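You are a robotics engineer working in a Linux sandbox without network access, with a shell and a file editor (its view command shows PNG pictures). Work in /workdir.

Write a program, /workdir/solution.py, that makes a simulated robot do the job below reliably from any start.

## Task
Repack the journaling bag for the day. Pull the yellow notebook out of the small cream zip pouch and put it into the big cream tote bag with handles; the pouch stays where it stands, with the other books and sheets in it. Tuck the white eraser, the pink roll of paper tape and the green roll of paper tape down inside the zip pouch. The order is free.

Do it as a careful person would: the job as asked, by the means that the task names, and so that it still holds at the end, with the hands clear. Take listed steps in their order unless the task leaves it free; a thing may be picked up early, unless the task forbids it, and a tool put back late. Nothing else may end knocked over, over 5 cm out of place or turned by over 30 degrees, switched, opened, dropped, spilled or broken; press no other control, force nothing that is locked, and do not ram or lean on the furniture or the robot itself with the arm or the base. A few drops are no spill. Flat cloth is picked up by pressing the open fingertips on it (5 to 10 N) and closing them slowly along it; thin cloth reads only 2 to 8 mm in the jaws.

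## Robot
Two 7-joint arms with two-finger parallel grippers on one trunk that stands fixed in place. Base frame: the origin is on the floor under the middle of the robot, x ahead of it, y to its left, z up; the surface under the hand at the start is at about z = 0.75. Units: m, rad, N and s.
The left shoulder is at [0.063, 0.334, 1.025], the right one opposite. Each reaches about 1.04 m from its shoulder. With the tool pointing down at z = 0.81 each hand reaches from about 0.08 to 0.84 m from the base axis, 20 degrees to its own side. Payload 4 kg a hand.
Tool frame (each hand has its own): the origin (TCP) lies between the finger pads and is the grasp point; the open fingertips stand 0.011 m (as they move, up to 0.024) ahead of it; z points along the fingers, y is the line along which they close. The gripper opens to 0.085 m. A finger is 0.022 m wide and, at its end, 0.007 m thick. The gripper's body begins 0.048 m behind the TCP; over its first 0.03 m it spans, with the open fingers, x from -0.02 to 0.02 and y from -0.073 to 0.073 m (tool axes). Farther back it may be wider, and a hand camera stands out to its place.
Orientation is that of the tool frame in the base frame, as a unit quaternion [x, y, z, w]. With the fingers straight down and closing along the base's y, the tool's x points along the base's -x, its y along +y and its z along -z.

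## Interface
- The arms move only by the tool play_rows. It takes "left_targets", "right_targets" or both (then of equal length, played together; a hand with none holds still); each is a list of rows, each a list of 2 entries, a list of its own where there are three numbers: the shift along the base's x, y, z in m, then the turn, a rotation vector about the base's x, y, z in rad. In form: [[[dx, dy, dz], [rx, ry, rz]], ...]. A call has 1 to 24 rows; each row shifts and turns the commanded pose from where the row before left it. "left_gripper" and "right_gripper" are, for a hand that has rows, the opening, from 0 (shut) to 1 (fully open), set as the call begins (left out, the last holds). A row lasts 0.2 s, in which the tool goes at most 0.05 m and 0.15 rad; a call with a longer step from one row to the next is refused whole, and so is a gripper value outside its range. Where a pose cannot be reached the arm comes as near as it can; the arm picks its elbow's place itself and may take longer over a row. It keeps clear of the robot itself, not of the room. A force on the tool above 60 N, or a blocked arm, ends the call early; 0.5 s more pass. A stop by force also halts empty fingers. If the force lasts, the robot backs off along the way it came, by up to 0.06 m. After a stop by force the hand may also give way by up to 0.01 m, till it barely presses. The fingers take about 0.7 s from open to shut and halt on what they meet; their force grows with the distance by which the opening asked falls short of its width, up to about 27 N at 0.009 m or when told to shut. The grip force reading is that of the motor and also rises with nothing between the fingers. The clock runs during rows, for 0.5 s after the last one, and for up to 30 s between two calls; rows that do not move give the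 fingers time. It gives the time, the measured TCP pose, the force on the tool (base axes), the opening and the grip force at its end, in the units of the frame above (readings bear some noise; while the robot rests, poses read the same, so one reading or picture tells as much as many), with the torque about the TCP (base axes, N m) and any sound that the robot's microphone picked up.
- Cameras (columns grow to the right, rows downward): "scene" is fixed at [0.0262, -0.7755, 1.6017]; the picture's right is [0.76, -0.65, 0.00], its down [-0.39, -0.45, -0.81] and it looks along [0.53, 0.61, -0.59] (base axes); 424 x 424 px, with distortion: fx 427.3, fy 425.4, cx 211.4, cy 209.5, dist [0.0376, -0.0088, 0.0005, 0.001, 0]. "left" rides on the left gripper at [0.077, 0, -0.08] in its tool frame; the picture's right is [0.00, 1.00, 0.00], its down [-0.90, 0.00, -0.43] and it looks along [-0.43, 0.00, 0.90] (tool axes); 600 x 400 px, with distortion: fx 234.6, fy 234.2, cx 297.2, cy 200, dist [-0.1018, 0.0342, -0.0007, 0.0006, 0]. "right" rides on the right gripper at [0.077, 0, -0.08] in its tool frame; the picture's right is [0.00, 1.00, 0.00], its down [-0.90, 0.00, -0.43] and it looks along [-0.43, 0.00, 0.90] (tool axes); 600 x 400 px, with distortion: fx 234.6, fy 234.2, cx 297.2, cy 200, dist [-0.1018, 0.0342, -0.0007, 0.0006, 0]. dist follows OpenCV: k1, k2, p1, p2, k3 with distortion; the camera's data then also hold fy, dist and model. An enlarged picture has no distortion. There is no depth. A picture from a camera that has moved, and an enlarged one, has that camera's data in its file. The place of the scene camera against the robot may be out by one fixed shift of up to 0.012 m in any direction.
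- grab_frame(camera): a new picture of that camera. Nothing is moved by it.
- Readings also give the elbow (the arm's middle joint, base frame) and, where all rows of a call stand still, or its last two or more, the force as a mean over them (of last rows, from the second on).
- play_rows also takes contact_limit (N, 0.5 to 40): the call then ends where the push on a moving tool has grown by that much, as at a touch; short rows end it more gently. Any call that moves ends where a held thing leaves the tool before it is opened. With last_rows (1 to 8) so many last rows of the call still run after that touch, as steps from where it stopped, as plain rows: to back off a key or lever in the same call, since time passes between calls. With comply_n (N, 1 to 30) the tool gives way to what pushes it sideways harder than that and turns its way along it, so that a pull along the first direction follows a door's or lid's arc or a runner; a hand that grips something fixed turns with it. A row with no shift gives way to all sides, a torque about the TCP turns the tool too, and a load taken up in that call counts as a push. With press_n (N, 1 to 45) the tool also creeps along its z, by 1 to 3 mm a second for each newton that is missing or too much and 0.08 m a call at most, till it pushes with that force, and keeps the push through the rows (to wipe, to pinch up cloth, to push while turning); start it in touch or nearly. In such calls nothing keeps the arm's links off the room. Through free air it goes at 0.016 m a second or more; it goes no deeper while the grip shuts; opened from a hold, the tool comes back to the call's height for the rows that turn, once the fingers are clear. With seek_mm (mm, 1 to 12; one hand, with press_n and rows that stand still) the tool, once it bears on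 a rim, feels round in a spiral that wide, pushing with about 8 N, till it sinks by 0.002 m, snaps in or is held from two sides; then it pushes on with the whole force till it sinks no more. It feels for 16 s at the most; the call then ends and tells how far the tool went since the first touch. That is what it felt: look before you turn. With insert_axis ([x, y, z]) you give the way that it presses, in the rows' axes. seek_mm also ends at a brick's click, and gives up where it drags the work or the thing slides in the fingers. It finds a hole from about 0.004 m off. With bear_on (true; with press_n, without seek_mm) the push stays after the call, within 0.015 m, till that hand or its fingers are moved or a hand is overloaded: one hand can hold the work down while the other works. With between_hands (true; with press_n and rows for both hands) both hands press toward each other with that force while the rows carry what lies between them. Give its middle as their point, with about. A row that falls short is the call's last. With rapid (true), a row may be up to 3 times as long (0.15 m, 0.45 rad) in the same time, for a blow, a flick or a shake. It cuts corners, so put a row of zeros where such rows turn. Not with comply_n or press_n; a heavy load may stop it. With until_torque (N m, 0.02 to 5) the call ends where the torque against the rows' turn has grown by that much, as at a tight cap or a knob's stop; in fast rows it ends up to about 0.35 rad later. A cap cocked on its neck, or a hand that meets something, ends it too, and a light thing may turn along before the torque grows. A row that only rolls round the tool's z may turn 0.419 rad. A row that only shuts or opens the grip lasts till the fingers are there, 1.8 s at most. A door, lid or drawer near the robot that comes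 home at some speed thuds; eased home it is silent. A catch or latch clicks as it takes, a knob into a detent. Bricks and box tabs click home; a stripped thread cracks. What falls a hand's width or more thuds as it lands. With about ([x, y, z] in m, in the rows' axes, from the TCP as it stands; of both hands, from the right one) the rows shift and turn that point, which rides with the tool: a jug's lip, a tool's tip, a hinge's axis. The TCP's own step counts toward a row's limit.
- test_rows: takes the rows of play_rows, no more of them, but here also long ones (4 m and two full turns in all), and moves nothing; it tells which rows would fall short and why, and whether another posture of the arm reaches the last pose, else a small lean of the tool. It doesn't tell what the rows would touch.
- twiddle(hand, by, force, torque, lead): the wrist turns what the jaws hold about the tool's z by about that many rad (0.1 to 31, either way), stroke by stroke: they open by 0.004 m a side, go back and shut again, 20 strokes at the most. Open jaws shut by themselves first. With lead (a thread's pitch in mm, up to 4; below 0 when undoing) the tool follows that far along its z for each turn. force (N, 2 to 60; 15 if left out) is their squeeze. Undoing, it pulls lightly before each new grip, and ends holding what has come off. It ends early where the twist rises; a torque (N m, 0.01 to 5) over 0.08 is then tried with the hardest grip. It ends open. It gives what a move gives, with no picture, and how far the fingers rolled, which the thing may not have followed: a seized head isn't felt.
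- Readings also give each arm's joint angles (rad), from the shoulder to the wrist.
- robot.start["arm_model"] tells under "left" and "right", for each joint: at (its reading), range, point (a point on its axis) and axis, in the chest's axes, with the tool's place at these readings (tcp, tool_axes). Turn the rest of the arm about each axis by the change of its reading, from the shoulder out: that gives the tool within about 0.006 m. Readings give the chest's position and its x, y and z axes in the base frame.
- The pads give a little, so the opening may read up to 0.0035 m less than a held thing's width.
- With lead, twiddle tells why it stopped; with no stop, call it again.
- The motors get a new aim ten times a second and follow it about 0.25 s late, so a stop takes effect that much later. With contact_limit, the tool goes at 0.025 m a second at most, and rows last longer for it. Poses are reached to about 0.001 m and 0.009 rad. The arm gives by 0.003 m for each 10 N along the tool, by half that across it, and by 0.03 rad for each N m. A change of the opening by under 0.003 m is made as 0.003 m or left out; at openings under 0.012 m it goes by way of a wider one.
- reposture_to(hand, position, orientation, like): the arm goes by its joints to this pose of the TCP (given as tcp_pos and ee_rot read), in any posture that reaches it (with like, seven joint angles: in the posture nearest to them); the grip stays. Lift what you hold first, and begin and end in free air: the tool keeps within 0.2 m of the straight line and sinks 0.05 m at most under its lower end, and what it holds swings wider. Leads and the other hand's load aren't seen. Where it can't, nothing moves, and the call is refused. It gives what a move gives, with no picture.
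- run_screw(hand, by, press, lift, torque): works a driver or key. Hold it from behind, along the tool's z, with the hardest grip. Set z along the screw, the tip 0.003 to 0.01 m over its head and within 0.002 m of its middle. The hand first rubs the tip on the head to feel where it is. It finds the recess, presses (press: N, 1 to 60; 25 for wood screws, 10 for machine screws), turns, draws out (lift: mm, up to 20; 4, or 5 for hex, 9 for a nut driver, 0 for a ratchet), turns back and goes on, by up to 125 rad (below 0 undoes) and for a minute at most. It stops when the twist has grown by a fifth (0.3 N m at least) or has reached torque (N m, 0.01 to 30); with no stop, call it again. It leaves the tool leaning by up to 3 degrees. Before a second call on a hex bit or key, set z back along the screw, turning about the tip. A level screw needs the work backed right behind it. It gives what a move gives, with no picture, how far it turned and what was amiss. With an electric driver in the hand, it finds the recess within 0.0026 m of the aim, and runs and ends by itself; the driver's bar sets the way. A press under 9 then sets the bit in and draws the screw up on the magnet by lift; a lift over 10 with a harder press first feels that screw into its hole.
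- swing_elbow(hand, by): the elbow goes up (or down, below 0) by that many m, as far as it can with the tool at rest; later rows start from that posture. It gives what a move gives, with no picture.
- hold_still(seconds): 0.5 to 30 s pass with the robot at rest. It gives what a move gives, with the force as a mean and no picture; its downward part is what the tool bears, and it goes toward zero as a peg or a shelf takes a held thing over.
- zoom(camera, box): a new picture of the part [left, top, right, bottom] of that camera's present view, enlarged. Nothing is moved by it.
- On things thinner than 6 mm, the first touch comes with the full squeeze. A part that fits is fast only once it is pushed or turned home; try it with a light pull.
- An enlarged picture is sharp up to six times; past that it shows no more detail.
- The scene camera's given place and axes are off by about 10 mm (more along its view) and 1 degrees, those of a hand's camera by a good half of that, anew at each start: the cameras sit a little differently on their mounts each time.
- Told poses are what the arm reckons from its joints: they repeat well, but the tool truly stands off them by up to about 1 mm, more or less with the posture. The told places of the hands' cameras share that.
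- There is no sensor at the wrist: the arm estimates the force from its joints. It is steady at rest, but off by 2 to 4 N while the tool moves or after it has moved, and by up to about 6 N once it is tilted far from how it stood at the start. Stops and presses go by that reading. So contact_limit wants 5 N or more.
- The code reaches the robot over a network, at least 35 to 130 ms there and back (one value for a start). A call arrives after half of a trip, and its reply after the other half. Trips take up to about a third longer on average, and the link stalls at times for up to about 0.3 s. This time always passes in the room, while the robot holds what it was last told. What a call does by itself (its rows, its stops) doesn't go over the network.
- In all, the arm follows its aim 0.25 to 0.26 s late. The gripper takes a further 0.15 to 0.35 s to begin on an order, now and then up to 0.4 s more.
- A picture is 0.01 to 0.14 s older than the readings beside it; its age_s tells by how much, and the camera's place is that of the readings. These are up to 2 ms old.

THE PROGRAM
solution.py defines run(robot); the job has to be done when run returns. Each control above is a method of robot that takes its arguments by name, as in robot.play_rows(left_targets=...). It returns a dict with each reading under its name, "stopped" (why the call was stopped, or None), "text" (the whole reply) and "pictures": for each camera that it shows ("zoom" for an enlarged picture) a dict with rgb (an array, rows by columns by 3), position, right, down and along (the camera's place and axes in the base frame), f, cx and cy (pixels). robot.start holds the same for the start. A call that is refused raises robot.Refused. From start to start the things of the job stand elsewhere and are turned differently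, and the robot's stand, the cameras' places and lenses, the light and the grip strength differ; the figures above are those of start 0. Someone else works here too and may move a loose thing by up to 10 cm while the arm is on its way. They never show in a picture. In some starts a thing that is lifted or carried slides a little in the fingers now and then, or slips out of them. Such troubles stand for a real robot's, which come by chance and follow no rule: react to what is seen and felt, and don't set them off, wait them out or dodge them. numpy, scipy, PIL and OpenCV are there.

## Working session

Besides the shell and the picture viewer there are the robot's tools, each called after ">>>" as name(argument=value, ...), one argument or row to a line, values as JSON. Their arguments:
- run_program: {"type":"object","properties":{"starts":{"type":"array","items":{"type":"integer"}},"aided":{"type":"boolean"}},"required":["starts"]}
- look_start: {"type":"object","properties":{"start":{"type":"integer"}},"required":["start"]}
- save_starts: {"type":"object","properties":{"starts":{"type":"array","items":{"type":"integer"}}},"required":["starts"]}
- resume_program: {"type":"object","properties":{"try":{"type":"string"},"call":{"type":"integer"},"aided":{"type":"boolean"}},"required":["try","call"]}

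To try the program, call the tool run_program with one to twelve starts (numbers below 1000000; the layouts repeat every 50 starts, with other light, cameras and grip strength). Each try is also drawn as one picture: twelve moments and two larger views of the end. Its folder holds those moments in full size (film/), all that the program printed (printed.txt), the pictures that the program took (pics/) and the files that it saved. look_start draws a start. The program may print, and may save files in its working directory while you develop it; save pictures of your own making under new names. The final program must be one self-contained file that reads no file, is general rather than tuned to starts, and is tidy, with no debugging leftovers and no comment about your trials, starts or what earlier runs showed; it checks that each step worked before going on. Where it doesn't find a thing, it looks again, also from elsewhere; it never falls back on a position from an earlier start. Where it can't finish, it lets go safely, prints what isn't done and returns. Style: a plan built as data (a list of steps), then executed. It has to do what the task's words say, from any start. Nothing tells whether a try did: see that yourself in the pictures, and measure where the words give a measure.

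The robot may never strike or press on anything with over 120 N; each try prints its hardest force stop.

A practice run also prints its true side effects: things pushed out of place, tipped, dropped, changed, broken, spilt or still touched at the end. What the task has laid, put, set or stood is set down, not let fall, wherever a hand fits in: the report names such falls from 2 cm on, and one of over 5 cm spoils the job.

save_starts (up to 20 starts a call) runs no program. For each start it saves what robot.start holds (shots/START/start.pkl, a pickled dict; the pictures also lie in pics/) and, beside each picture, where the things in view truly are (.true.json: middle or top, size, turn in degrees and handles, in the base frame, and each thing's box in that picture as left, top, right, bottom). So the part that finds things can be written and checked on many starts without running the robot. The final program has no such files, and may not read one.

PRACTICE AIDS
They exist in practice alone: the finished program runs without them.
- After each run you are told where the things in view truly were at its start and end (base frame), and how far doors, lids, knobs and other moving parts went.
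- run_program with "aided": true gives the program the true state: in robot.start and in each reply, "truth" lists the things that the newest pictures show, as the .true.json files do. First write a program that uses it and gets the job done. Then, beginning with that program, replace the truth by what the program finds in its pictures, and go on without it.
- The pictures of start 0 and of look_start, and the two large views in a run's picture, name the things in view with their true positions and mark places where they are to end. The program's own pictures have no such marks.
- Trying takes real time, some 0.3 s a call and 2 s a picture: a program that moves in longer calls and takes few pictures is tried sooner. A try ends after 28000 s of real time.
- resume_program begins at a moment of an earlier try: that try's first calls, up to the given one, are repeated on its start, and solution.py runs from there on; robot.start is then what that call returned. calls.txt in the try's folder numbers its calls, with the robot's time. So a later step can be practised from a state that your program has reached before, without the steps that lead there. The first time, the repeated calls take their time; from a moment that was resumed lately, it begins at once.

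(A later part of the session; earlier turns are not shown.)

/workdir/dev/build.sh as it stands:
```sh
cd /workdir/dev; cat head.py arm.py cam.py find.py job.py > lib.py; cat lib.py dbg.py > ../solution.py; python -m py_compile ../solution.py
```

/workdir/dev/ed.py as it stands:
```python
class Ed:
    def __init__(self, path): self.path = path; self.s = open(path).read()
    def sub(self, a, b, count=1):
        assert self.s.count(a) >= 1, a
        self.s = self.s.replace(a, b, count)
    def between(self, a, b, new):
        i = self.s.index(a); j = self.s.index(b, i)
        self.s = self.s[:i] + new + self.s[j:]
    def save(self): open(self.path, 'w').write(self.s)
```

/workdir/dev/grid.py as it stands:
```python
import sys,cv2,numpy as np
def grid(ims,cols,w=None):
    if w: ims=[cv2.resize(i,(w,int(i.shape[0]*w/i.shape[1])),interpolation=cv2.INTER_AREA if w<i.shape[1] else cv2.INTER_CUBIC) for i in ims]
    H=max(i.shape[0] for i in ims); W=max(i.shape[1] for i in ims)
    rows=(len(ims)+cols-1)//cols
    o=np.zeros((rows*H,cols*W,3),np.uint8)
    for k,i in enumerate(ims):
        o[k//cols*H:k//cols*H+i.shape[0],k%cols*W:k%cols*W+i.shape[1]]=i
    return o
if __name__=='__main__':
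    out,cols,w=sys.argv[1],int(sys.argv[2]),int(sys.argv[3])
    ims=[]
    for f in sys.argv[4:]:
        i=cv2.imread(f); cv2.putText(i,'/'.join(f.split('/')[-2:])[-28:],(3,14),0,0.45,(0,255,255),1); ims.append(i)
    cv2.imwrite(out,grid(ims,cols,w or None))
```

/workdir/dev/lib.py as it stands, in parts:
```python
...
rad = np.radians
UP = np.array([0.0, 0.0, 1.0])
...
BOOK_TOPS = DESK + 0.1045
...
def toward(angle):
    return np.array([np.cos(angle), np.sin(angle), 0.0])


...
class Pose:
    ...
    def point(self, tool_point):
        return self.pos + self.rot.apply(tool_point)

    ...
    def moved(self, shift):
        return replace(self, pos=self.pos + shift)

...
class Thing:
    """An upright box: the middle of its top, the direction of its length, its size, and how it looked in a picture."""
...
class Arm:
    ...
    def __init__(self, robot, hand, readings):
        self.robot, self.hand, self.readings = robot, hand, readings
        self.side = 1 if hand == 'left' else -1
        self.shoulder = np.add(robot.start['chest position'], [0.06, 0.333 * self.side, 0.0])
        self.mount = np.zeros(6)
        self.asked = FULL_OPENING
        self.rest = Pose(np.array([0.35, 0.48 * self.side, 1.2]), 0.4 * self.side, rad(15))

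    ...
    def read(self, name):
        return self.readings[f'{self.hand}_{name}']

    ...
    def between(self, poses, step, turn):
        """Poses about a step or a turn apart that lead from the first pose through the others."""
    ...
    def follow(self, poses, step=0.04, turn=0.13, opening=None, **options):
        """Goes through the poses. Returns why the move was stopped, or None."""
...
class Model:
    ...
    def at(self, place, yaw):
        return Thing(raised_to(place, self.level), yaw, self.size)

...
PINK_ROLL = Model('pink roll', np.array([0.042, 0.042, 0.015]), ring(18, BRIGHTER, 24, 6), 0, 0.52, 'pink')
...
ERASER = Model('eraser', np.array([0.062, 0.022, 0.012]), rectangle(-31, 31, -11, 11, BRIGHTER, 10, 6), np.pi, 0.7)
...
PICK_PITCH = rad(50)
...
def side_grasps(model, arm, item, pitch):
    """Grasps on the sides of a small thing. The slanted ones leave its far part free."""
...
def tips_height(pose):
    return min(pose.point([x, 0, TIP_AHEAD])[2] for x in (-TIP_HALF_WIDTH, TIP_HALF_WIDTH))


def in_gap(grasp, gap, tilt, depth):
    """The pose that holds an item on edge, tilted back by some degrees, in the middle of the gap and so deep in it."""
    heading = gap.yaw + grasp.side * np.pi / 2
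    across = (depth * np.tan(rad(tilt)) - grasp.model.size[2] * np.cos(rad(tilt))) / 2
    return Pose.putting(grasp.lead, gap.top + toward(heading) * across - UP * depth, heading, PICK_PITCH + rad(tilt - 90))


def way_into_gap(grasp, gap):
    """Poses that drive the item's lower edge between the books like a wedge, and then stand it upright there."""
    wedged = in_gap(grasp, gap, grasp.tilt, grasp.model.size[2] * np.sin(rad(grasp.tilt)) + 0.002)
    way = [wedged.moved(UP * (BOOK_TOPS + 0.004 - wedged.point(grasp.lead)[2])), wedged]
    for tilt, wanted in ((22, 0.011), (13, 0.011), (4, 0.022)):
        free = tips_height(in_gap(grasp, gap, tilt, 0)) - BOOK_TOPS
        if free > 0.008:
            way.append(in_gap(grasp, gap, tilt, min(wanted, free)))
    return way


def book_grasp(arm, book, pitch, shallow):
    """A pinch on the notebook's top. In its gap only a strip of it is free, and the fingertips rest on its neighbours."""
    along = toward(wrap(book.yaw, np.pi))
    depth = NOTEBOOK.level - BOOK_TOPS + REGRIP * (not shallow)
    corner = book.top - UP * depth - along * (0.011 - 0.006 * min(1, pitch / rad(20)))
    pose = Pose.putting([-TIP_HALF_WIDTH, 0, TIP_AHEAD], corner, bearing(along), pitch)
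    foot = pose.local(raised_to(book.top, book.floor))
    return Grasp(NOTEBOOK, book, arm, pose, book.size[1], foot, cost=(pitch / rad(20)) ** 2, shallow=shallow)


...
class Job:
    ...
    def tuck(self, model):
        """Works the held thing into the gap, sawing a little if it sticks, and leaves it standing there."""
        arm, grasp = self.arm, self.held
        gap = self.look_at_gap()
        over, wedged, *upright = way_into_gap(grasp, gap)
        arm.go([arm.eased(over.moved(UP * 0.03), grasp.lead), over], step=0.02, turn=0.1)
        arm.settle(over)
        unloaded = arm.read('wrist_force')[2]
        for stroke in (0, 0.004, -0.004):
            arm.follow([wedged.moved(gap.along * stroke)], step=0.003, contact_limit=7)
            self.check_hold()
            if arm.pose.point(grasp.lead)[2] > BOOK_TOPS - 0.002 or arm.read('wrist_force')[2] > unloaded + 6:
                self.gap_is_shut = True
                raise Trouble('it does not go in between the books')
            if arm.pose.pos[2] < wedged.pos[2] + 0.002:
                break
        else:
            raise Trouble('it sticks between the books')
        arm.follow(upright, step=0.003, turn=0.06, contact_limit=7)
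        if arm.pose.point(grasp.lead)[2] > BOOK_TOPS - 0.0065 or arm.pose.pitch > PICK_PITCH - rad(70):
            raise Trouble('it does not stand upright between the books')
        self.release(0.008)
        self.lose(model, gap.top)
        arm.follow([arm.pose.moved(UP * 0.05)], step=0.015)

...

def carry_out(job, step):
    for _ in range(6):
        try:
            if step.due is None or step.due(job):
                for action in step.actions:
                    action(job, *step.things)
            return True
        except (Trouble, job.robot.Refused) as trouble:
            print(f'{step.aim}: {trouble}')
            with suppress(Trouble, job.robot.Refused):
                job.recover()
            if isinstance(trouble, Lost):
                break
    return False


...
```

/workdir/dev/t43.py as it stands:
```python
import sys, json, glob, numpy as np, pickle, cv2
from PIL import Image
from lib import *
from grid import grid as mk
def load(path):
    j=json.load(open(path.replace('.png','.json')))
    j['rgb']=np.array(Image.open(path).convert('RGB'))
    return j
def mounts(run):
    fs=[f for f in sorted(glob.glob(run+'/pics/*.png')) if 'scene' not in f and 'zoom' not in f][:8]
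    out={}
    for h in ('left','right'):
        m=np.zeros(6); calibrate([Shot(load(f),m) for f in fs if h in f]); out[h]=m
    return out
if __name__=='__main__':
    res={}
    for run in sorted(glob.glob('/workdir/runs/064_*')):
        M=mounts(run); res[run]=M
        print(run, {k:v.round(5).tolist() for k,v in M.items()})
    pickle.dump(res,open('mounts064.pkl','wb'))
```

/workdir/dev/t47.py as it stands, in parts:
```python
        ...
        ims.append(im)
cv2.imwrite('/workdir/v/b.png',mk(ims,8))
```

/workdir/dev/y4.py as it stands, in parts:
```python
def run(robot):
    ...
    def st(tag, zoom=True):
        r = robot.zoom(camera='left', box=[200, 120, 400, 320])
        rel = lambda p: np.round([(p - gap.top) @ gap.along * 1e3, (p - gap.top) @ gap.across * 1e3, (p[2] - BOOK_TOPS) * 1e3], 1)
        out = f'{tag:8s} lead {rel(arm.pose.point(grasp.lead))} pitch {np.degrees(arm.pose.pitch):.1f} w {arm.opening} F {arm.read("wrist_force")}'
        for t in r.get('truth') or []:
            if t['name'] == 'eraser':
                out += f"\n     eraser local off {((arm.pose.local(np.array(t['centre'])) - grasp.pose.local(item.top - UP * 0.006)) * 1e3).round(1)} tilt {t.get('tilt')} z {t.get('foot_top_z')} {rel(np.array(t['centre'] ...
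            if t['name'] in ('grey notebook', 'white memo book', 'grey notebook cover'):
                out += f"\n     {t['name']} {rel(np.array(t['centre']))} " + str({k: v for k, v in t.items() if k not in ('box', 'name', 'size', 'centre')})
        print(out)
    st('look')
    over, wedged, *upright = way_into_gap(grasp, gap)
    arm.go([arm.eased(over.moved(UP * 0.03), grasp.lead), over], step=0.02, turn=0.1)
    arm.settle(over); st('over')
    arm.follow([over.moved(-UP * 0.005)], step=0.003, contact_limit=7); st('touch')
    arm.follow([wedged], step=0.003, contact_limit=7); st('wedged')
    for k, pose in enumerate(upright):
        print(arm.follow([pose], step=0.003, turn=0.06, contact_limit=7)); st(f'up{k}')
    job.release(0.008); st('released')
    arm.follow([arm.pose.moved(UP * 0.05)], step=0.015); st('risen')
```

View /workdir/v/a.png

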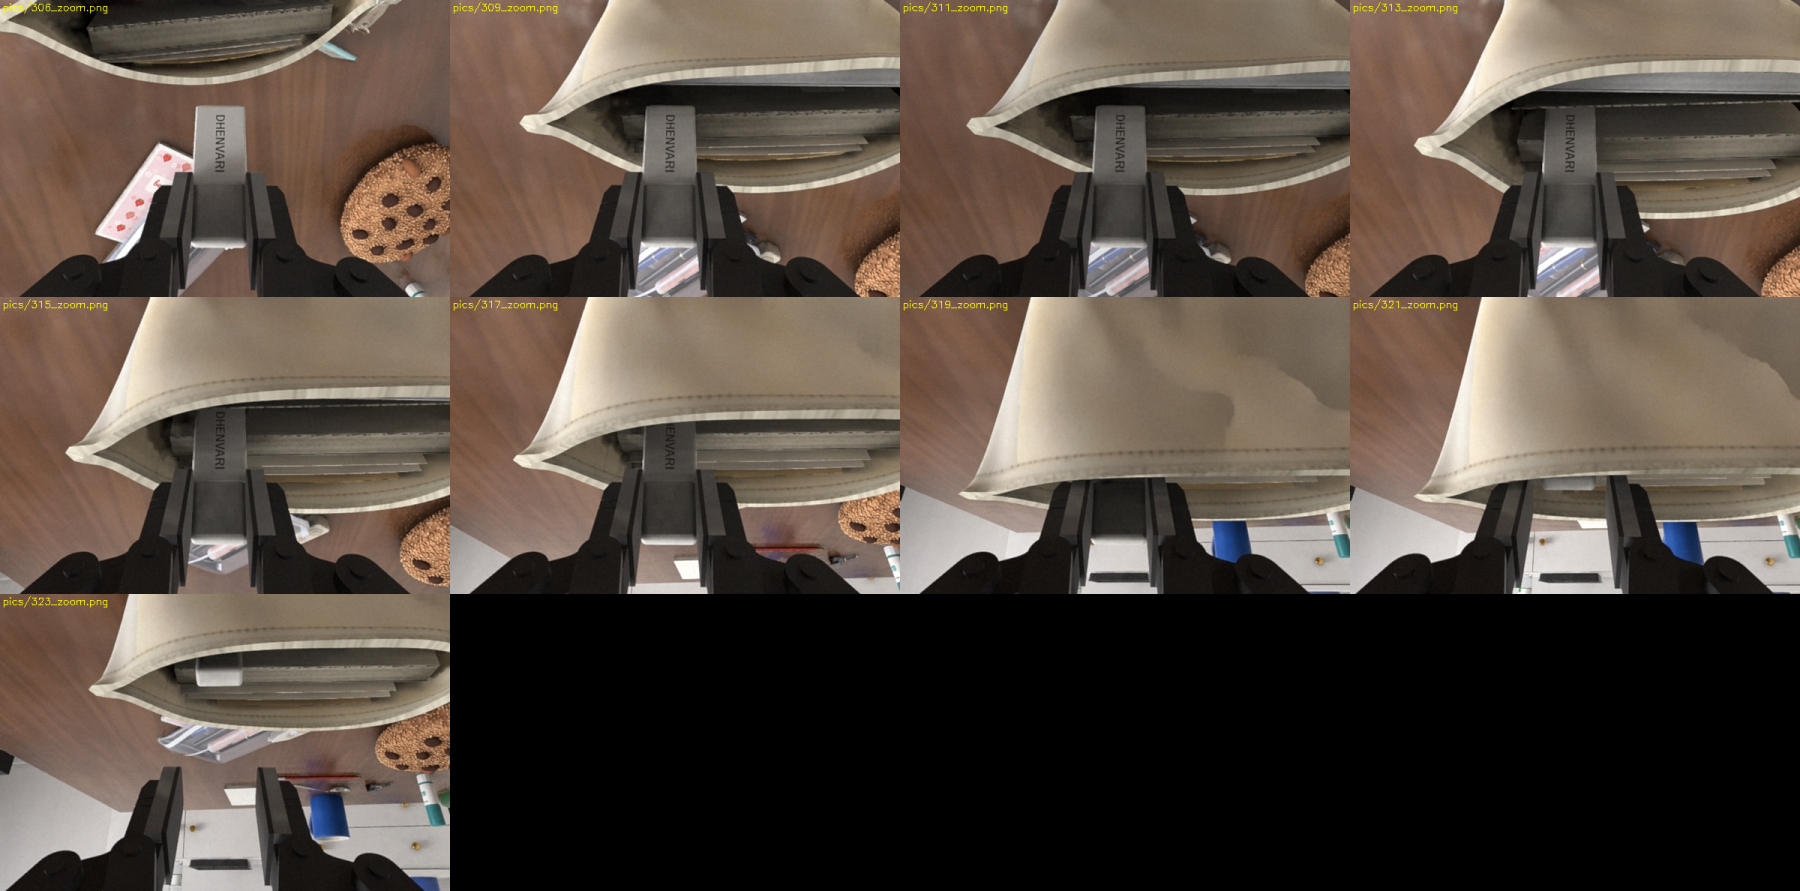

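```bash
cd /workdir/dev; cat > t49.py <<'E'
from t43 import *
import sys
ims=[]
for run in sorted(glob.glob('/workdir/runs/074_*')+glob.glob('/workdir/runs/064_*')):
    fs=[f for f in sorted(glob.glob(run+'/pics/*.png')) if 'scene' not in f and 'zoom' not in f]
    if '403' in run or '402' in run or '409' in run: continue
    n=2 if 'eraser into the pouch: it does not stand' in open(run+'/printed.txt').read() else 1
    got=[]
    for f in fs[::-1]:
        j=json.load(open(f.replace('.png','.json')))
        if 1.03<j['position'][2]<1.052 and abs(j['position'][0]-0.69)<0.06 and abs(j['right'][0])>0.9:
            im=cv2.imread(f)[150:330,220:380]; im=cv2.resize(im,None,fx=1.4,fy=1.4,interpolation=cv2.INTER_CUBIC)
            for y in range(0,250,28): cv2.line(im,(0,y),(12,y),(0,0,255),1)
            cv2.putText(im,run[-3:]+' '+f.split('/')[-1][:5]+(' BAD' if len(got) else '')+' s%d'%np.sign(j['right'][0]),(14,14),0,0.5,(0,255,255),1)
            got.append(im)
            if len(got)==n: break
    ims+=got
cv2.imwrite('/workdir/v/b.png',mk(ims,7))
E
python t49.py
```

```text
(no output)
```

View /workdir/v/b.png

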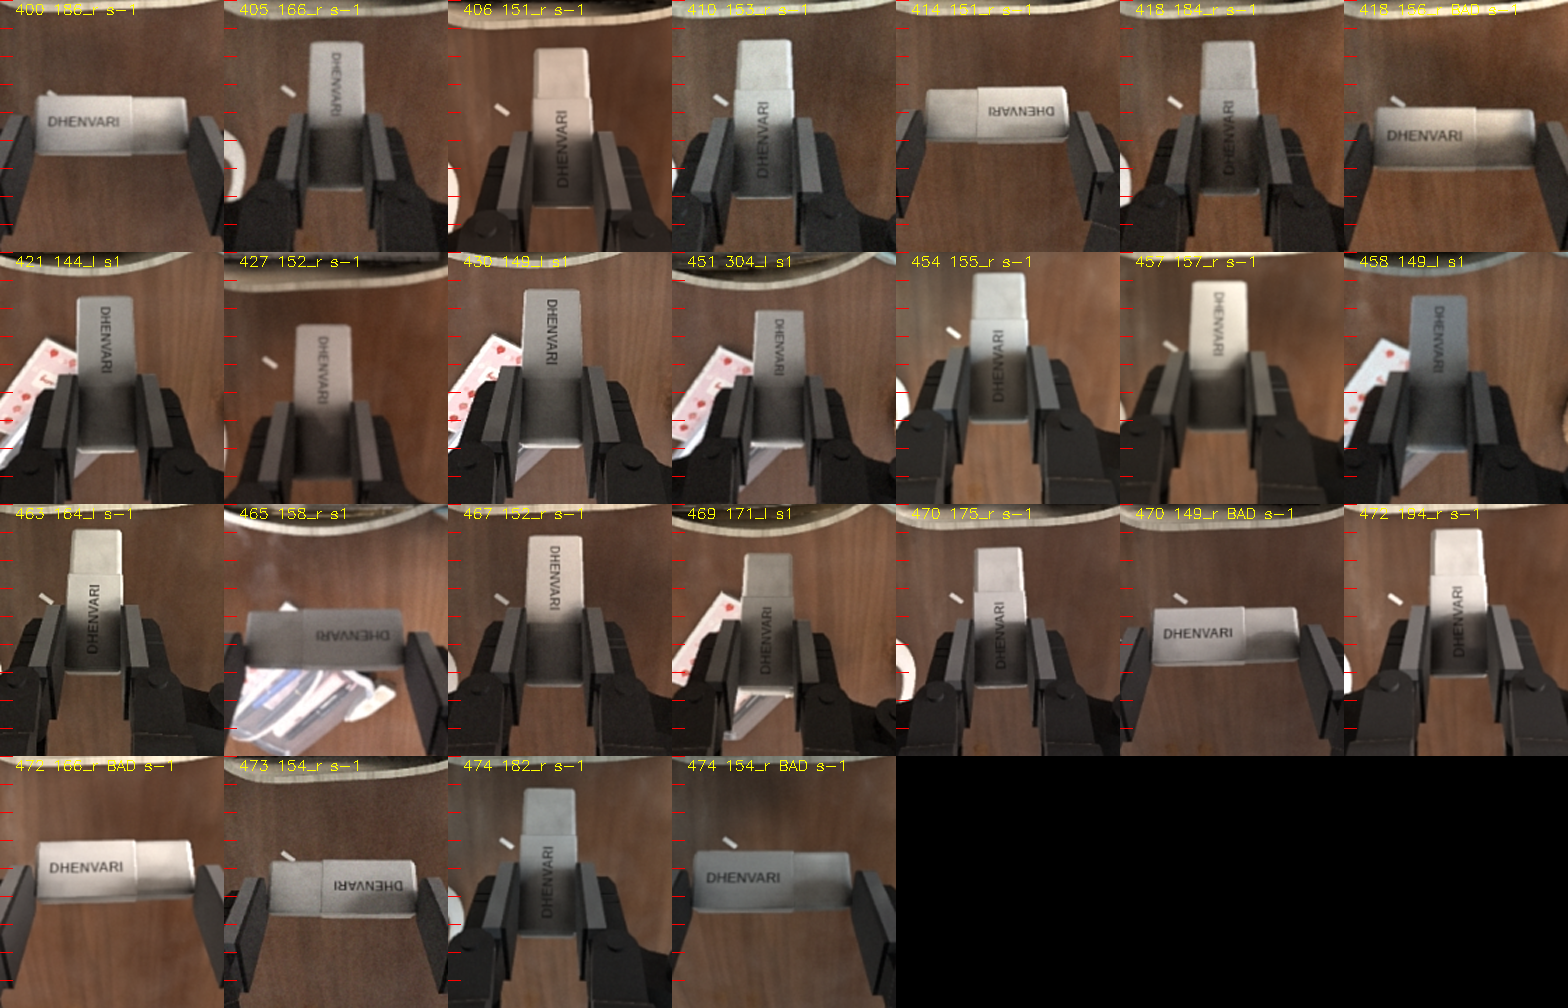

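```bash
cd /workdir/dev; cat > t50.py <<'E'
from lib import *
gap=Thing(np.array([0.67,0,BOOK_TOPS]),0,np.array([0.146,0.014,0.1045]))
for model,k in ((ERASER,0),(ERASER,1),(PINK_ROLL,0)):
    g=list(side_grasps(model,None,model.at([0.5,0],0),PICK_PITCH))[k]
    for side in (1,-1):
      for tilt in (45,30):
        o=replace(g,side=side,tilt=tilt)
        print(model.name,round(g.width*1e3),side,tilt,[ (round(p.point(g.lead)[1]*1e3,1),round((p.point(g.lead)[2]-BOOK_TOPS)*1e3,1),round(np.degrees(p.pitch)+40),round((tips_height(p)-BOOK_TOPS)*1e3,1)) for p in way_into_gap(o,gap)])
E
python t50.py | sed 's/np.float64//g'; grep -B12 -A3 "does not stand" ../runs/062_start341/log.txt | cut -c1-220
```

```text
eraser 22 1 45 [((1.0), (4.0), 45, (37.4)), ((1.0), (-10.5), 45, (23.0)), ((-3.3), (-11.0), 22, (26.0)), ((-4.6), (-11.0), 13, (25.1)), ((-5.2), (-22.0), 4, (12.2))]
eraser 22 1 30 [((-2.9), (4.0), 30, (41.1)), ((-2.9), (-8.0), 30, (29.1)), ((-3.3), (-11.0), 22, (26.0)), ((-4.6), (-11.0), 13, (25.1)), ((-5.2), (-22.0), 4, (12.2))]
eraser 22 -1 45 [((-1.0), (4.0), 45, (37.4)), ((-1.0), (-10.5), 45, (23.0)), ((3.3), (-11.0), 22, (26.0)), ((4.6), (-11.0), 13, (25.1)), ((5.2), (-22.0), 4, (12.2))]
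eraser 22 -1 30 [((2.9), (4.0), 30, (41.1)), ((2.9), (-8.0), 30, (29.1)), ((3.3), (-11.0), 22, (26.0)), ((4.6), (-11.0), 13, (25.1)), ((5.2), (-22.0), 4, (12.2))]
eraser 62 1 45 [((1.0), (4.0), 45, (17.0)), ((1.0), (-10.5), 45, (2.6)), ((-3.5), (-10.3), 22, (0.0))]
eraser 62 1 30 [((-2.9), (4.0), 30, (16.2)), ((-2.9), (-8.0), 30, (4.2)), ((-3.5), (-10.3), 22, (0.0))]
eraser 62 -1 45 [((-1.0), (4.0), 45, (17.0)), ((-1.0), (-10.5), 45, (2.6)), ((3.5), (-10.3), 22, (0.0))]
eraser 62 -1 30 [((2.9), (4.0), 30, (16.2)), ((2.9), (-8.0), 30, (4.2)), ((3.5), (-10.3), 22, (0.0))]
pink roll 42 1 45 [((1.0), (4.0), 45, (19.8)), ((1.0), (-12.6), 45, (3.2)), ((-4.7), (-11.0), 22, (2.9)), ((-6.0), (-11.0), 13, (0.7)), ((-7.2), (-9.3), 4, (0.0))]
pink roll 42 1 30 [((-3.8), (4.0), 30, (19.5)), ((-3.8), (-9.5), 30, (6.0)), ((-4.7), (-11.0), 22, (2.9)), ((-6.0), (-11.0), 13, (0.7)), ((-7.2), (-9.3), 4, (0.0))]
pink roll 42 -1 45 [((-1.0), (4.0), 45, (19.8)), ((-1.0), (-12.6), 45, (3.2)), ((4.7), (-11.0), 22, (2.9)), ((6.0), (-11.0), 13, (0.7)), ((7.2), (-9.3), 4, (0.0))]
pink roll 42 -1 30 [((3.8), (4.0), 30, (19.5)), ((3.8), (-9.5), 30, (6.0)), ((4.7), (-11.0), 22, (2.9)), ((6.0), (-11.0), 13, (0.7)), ((7.2), (-9.3), 4, (0.0))]
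 258.2   grasp right head 307 pitch 50 side -1 width 62 tilt 45 shift 0 cost 1.32
 264.1   look 19 approach right w 84.8 
 264.1   spot eraser at [354.3  20.4]  score 0.75 moved [-0.5  0.6] err [0.3 0.4]
 264.1   grasp right head 305 pitch 50 side -1 width 62 tilt 45 shift 0 cost 1.32
 267.3   lower -0.2 [0.3, -0.5, 0.0]
 269.3   hold w 62.0 dz -0.1
 269.3 tuck eraser
 269.3 look_at_gap
 275.0   look 20 look_at_gap right w 62.0 inhand [0.3 0.2 0.1] tilt 52 yaw 173.0
 275.0   gap centre 2.7 width 14.4 yaw 351.8
 280.4   inserted depth 11.6 pitch 5 w 62.0 [2.3, 0.9, 1.9]
 282.4   inserted depth 8.6 pitch -18 w 62.0 [3.8, 1.2, -1.3]
 282.4   TROUBLE in tuck Trouble('it does not stand upright between the books') w 62.0 [670.8 -58.5 881.5] [ 0.3  0.9  0.   1.  -0.3  1.1 -1.9]
 282.4 recover
 283.9 set_down
 294.4   lower 0.5 [1.8, 0.3, 1.0]
```

```bash
cd /workdir/dev; cat > e10e.py <<'E'
from ed import Ed
e = Ed('job.py')
e.between('def way_into_gap(', 'def book_grasp(', '''def way_into_gap(grasp, gap):
    """Poses that put the item's lower edge into the middle of the gap, drive it in like a wedge, and stand it upright."""
    wedged = in_gap(grasp, gap, grasp.tilt, grasp.model.size[2] * np.sin(rad(grasp.tilt)) + 0.002)
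    middle = gap.top + toward(wedged.heading) * 0.001
    way = [wedged.moved(middle + UP * rise - wedged.point(grasp.lead)) for rise in (0.004, -0.0025)] + [wedged]
    for tilt, wanted in ((22, 0.011), (13, 0.011), (4, 0.022)):
        free = tips_height(in_gap(grasp, gap, tilt, 0)) - BOOK_TOPS
        if free > 0.0068:
            way.append(in_gap(grasp, gap, tilt, np.clip(free, 0.008, wanted)))
    return way


''')
e.sub('over, wedged, *upright = way_into_gap(grasp, gap)', 'over, entered, wedged, *upright = way_into_gap(grasp, gap)')
e.sub('''        for stroke in (0, 0.004, -0.004):
            arm.follow([wedged.moved(gap.along * stroke)], step=0.003, contact_limit=7)
''', '''        for stroke in ([entered, wedged], [wedged.moved(gap.along * 0.004)], [wedged.moved(-gap.along * 0.004)]):
            arm.follow(stroke, step=0.003, contact_limit=7)
''')
e.save()
e = Ed('y4.py')
e.sub('over, wedged, *upright', 'over, entered, wedged, *upright')
e.sub("""    arm.follow([over.moved(-UP * 0.005)], step=0.003, contact_limit=7); st('touch')
    arm.follow([wedged], step""", """    arm.follow([entered, wedged], step""")
e.sub("if t['name'] in ('grey notebook', 'white memo book', 'grey notebook cover'):", "if t['name'] in ('grey notebook cover',):")
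e.sub("str({k: v for k, v in t.items() if k not in ('box', 'name', 'size', 'centre')})", "str(t['now'])")
e.save()
E
python e10e.py; sh build.sh; python t50.py | sed 's/np.float64//g'; cat lib.py y4.py > ../solution.py
```

```text
eraser 22 1 45 [((1.0), (4.0), 45, (37.4)), ((1.0), (-2.5), 45, (30.9)), ((1.0), (-10.5), 45, (23.0)), ((-3.3), (-11.0), 22, (26.0)), ((-4.6), (-11.0), 13, (25.1)), ((-5.2), (-22.0), 4, (12.2))]
eraser 22 1 30 [((1.0), (4.0), 30, (41.1)), ((1.0), (-2.5), 30, (34.6)), ((-2.9), (-8.0), 30, (29.1)), ((-3.3), (-11.0), 22, (26.0)), ((-4.6), (-11.0), 13, (25.1)), ((-5.2), (-22.0), 4, (12.2))]
eraser 22 -1 45 [((-1.0), (4.0), 45, (37.4)), ((-1.0), (-2.5), 45, (30.9)), ((-1.0), (-10.5), 45, (23.0)), ((3.3), (-11.0), 22, (26.0)), ((4.6), (-11.0), 13, (25.1)), ((5.2), (-22.0), 4, (12.2))]
eraser 22 -1 30 [((-1.0), (4.0), 30, (41.1)), ((-1.0), (-2.5), 30, (34.6)), ((2.9), (-8.0), 30, (29.1)), ((3.3), (-11.0), 22, (26.0)), ((4.6), (-11.0), 13, (25.1)), ((5.2), (-22.0), 4, (12.2))]
eraser 62 1 45 [((1.0), (4.0), 45, (17.0)), ((1.0), (-2.5), 45, (10.5)), ((1.0), (-10.5), 45, (2.6)), ((-3.5), (-10.3), 22, (0.0)), ((-4.9), (-8.0), 13, (-0.0))]
eraser 62 1 30 [((1.0), (4.0), 30, (16.2)), ((1.0), (-2.5), 30, (9.7)), ((-2.9), (-8.0), 30, (4.2)), ((-3.5), (-10.3), 22, (0.0)), ((-4.9), (-8.0), 13, (-0.0))]
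eraser 62 -1 45 [((-1.0), (4.0), 45, (17.0)), ((-1.0), (-2.5), 45, (10.5)), ((-1.0), (-10.5), 45, (2.6)), ((3.5), (-10.3), 22, (0.0)), ((4.9), (-8.0), 13, (-0.0))]
eraser 62 -1 30 [((-1.0), (4.0), 30, (16.2)), ((-1.0), (-2.5), 30, (9.7)), ((2.9), (-8.0), 30, (4.2)), ((3.5), (-10.3), 22, (0.0)), ((4.9), (-8.0), 13, (-0.0))]
pink roll 42 1 45 [((1.0), (4.0), 45, (19.8)), ((1.0), (-2.5), 45, (13.3)), ((1.0), (-12.6), 45, (3.2)), ((-4.7), (-11.0), 22, (2.9)), ((-6.0), (-11.0), 13, (0.7)), ((-7.2), (-9.3), 4, (0.0))]
pink roll 42 1 30 [((1.0), (4.0), 30, (19.5)), ((1.0), (-2.5), 30, (13.0)), ((-3.8), (-9.5), 30, (6.0)), ((-4.7), (-11.0), 22, (2.9)), ((-6.0), (-11.0), 13, (0.7)), ((-7.2), (-9.3), 4, (0.0))]
pink roll 42 -1 45 [((-1.0), (4.0), 45, (19.8)), ((-1.0), (-2.5), 45, (13.3)), ((-1.0), (-12.6), 45, (3.2)), ((4.7), (-11.0), 22, (2.9)), ((6.0), (-11.0), 13, (0.7)), ((7.2), (-9.3), 4, (0.0))]
pink roll 42 -1 30 [((-1.0), (4.0), 30, (19.5)), ((-1.0), (-2.5), 30, (13.0)), ((3.8), (-9.5), 30, (6.0)), ((4.7), (-11.0), 22, (2.9)), ((6.0), (-11.0), 13, (0.7)), ((7.2), (-9.3), 4, (0.0))]
```

>>> resume_program(
  try="074_start451",
  call=265,
  aided=true,
)

```text
start 451: the program ran to its end; ended at 593 s after 17 calls; force stops 0; side effects: none; picture: runs/076_start451/film.png
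truly, at the start (base frame, m): yellow notebook middle [0.727, -0.006, 0.808], turned 82.0 degrees; canvas tote bag middle [1.018, 0.174, 0.834]; eraser middle [0.506, -0.125, 0.756], turned -146.0 degrees; canvas zip pouch middle [0.721, -0.005, 0.808]; washi tape roll middle [0.61, 0.179, 0.757], turned -88.0 degrees; washi tape roll middle [0.555, 0.297, 0.757], turned -151.0 degrees
truly, at the end (base frame, m): yellow notebook middle [0.969, 0.183, 0.808], turned -180.0 degrees; canvas tote bag middle [1.017, 0.174, 0.834]; eraser middle [0.707, -0.002, 0.781], turned -7.0 degrees; canvas zip pouch middle [0.722, -0.006, 0.808]; washi tape roll middle [0.655, 0.003, 0.772], turned -7.0 degrees; washi tape roll middle [0.743, -0.006, 0.772], turned 172.0 degrees; sticker sheet middle [0.713, -0.031, 0.807], its own corners [[0.655, -0.025, 0.751], [0.77, -0.038, 0.751], [0.77, -0.037, 0.862], [0.655, -0.024, 0.862]], 9% lying open; white memo book cover middle [0.731, 0.015, 0.804], turned to -0.0 degrees (shut 0.0, open 180.0); sticker sheet middle [0.713, -0.03, 0.805], its own corners [[0.652, -0.024, 0.751], [0.774, -0.036, 0.751], [0.774, -0.036, 0.859], [0.652, -0.023, 0.859]], 9% lying open; kraft card middle [0.716, -0.034, 0.807], its own corners [[0.672, -0.028, 0.751], [0.761, -0.038, 0.751], [0.761, -0.038, 0.863], [0.672, -0.028, 0.863]], 12% lying open; white memo book middle [0.73, 0.009, 0.803], turned 20.0 degrees; grey notebook cover middle [0.722, -0.013, 0.803], turned to -0.0 degrees (shut 0.0, open 180.0); grey notebook middle [0.722, -0.022, 0.802], turned 85.0 degrees; black sticker album cover middle [0.729, 0.021, 0.8], turned to 0.0 degrees (shut 0.0, open 180.0); black sticker album middle [0.729, 0.019, 0.799], turned 47.0 degrees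; pouch zip slider middle [0.814, -0.015, 0.874], turned 167.0 degrees
truly, parts that move: zip pull turns from 0 (shut) to 25 (open) degrees: 25 at the start, 25 to 25 on the way, 25 at the end; key ring turns from 0 (shut) to 120 (open) degrees: -20.7 at the start, -20.7 to -20.7 on the way, -20.7 at the end; grey notebook cover turns from 0 (shut) to 180 (open) degrees: 0 at the start, 0 to 0 on the way, -0 at the end; lobster clasp turns from 0 (shut) to 110 (open) degrees: -11.2 at the start, -11.2 to -11.2 on the way, -11.2 at the end; white memo book cover turns from 0 (shut) to 180 (open) degrees: -0 at the start, -0 to -0 on the way, -0 at the end; black sticker album cover turns from 0 (shut) to 180 (open) degrees: -0 at the start, -0 to -0 on the way, 0 at the end
[(1, -44, 30, np.float64(1.82))]
look     lead [ 38.2 -39.1  53. ] pitch -4.1 w 0.0219 F [-0.7, 1.3, -0.3]
     eraser local off [-2.1 -0.5  2.6] tilt 61 z [0.902, 0.965] [ 32.3 -54.6  78.5]
     grey notebook cover [ 46.4  -7.  -51.5] 0.0
over     lead [0.  1.2 3.6] pitch -10.2 w 0.0219 F [-2.4, 0.1, 0.5]
     eraser local off [-2.5 -0.4  2.5] tilt 66 z [0.855, 0.917] [ -0.4 -11.9  31.5]
     grey notebook cover [ 46.4  -7.  -51.5] 0.0
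wedged   lead [-0.  -2.9 -7.4] pitch -9.7 w 0.0219 F [-0.9, 0.3, -0.4]
     eraser local off [-2.1  0.4  2.3] tilt 66 z [0.844, 0.905] [  0.2 -15.9  20.5]
     grey notebook cover [ 46.9  -9.9 -50.5] -0.0
None
up0      lead [ -0.   -3.6 -10. ] pitch -18.2 w 0.0219 F [-0.7, -1.0, -0.5]
     eraser local off [-1.8 -0.5  2.2] tilt 74 z [0.842, 0.905] [ -0.4 -11.9  19.5]
     grey notebook cover [ 46.9  -9.9 -51.5] -0.0
None
up1      lead [  0.1  -4.2 -10.9] pitch -26.8 w 0.0219 F [-0.8, -0.4, -1.3]
     eraser local off [-2.5  0.2  2.5] tilt 83 z [0.842, 0.905] [ 0.2 -8.8 19.5]
     grey notebook cover [ 46.9  -9.9 -51.5] -0.0
None
up2      lead [ -0.7  -4.8 -22.3] pitch -35.9 w 0.0219 F [-1.6, 0.7, -0.2]
     eraser local off [-2.   0.1  2.1] tilt 92 z [0.831, 0.894] [-0.6 -3.9  8.5]
     grey notebook cover [ 45.7  -9.1 -51.5] -0.0
released lead [ -0.6  -4.8 -22.1] pitch -35.9 w 0.0296 F [-1.5, 0.3, -0.2]
     eraser local off [49.9 29.7 66. ] tilt 90 z [0.751, 0.81] [ 29.1   0.6 -73.5]
     grey notebook cover [ 45.6  -8.1 -51.5] -0.0
risen    lead [-0.7 -4.8 27.4] pitch -35.8 w 0.0296 F [-1.9, 0.1, -0.3]
     eraser local off [ 78.8  29.8 106.2] tilt 90 z [0.751, 0.81] [ 29.1   0.6 -73.5]
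     grey notebook cover [ 45.6  -8.1 -51.5] -0.0
```

```bash
cd /workdir/dev; python - <<'E'
from ed import Ed
e = Ed('job.py')
e.sub('''def carry_out(job, step):
    for _ in range(6):''', '''def carry_out(job, step, attempts=9):
    for _ in range(attempts):''')
e.save()
E
sh build.sh; cp lib.py ../solution.py; cp lib.py lib_v10.py; cp job.py job_v10.py
```

```text
(no output)
```

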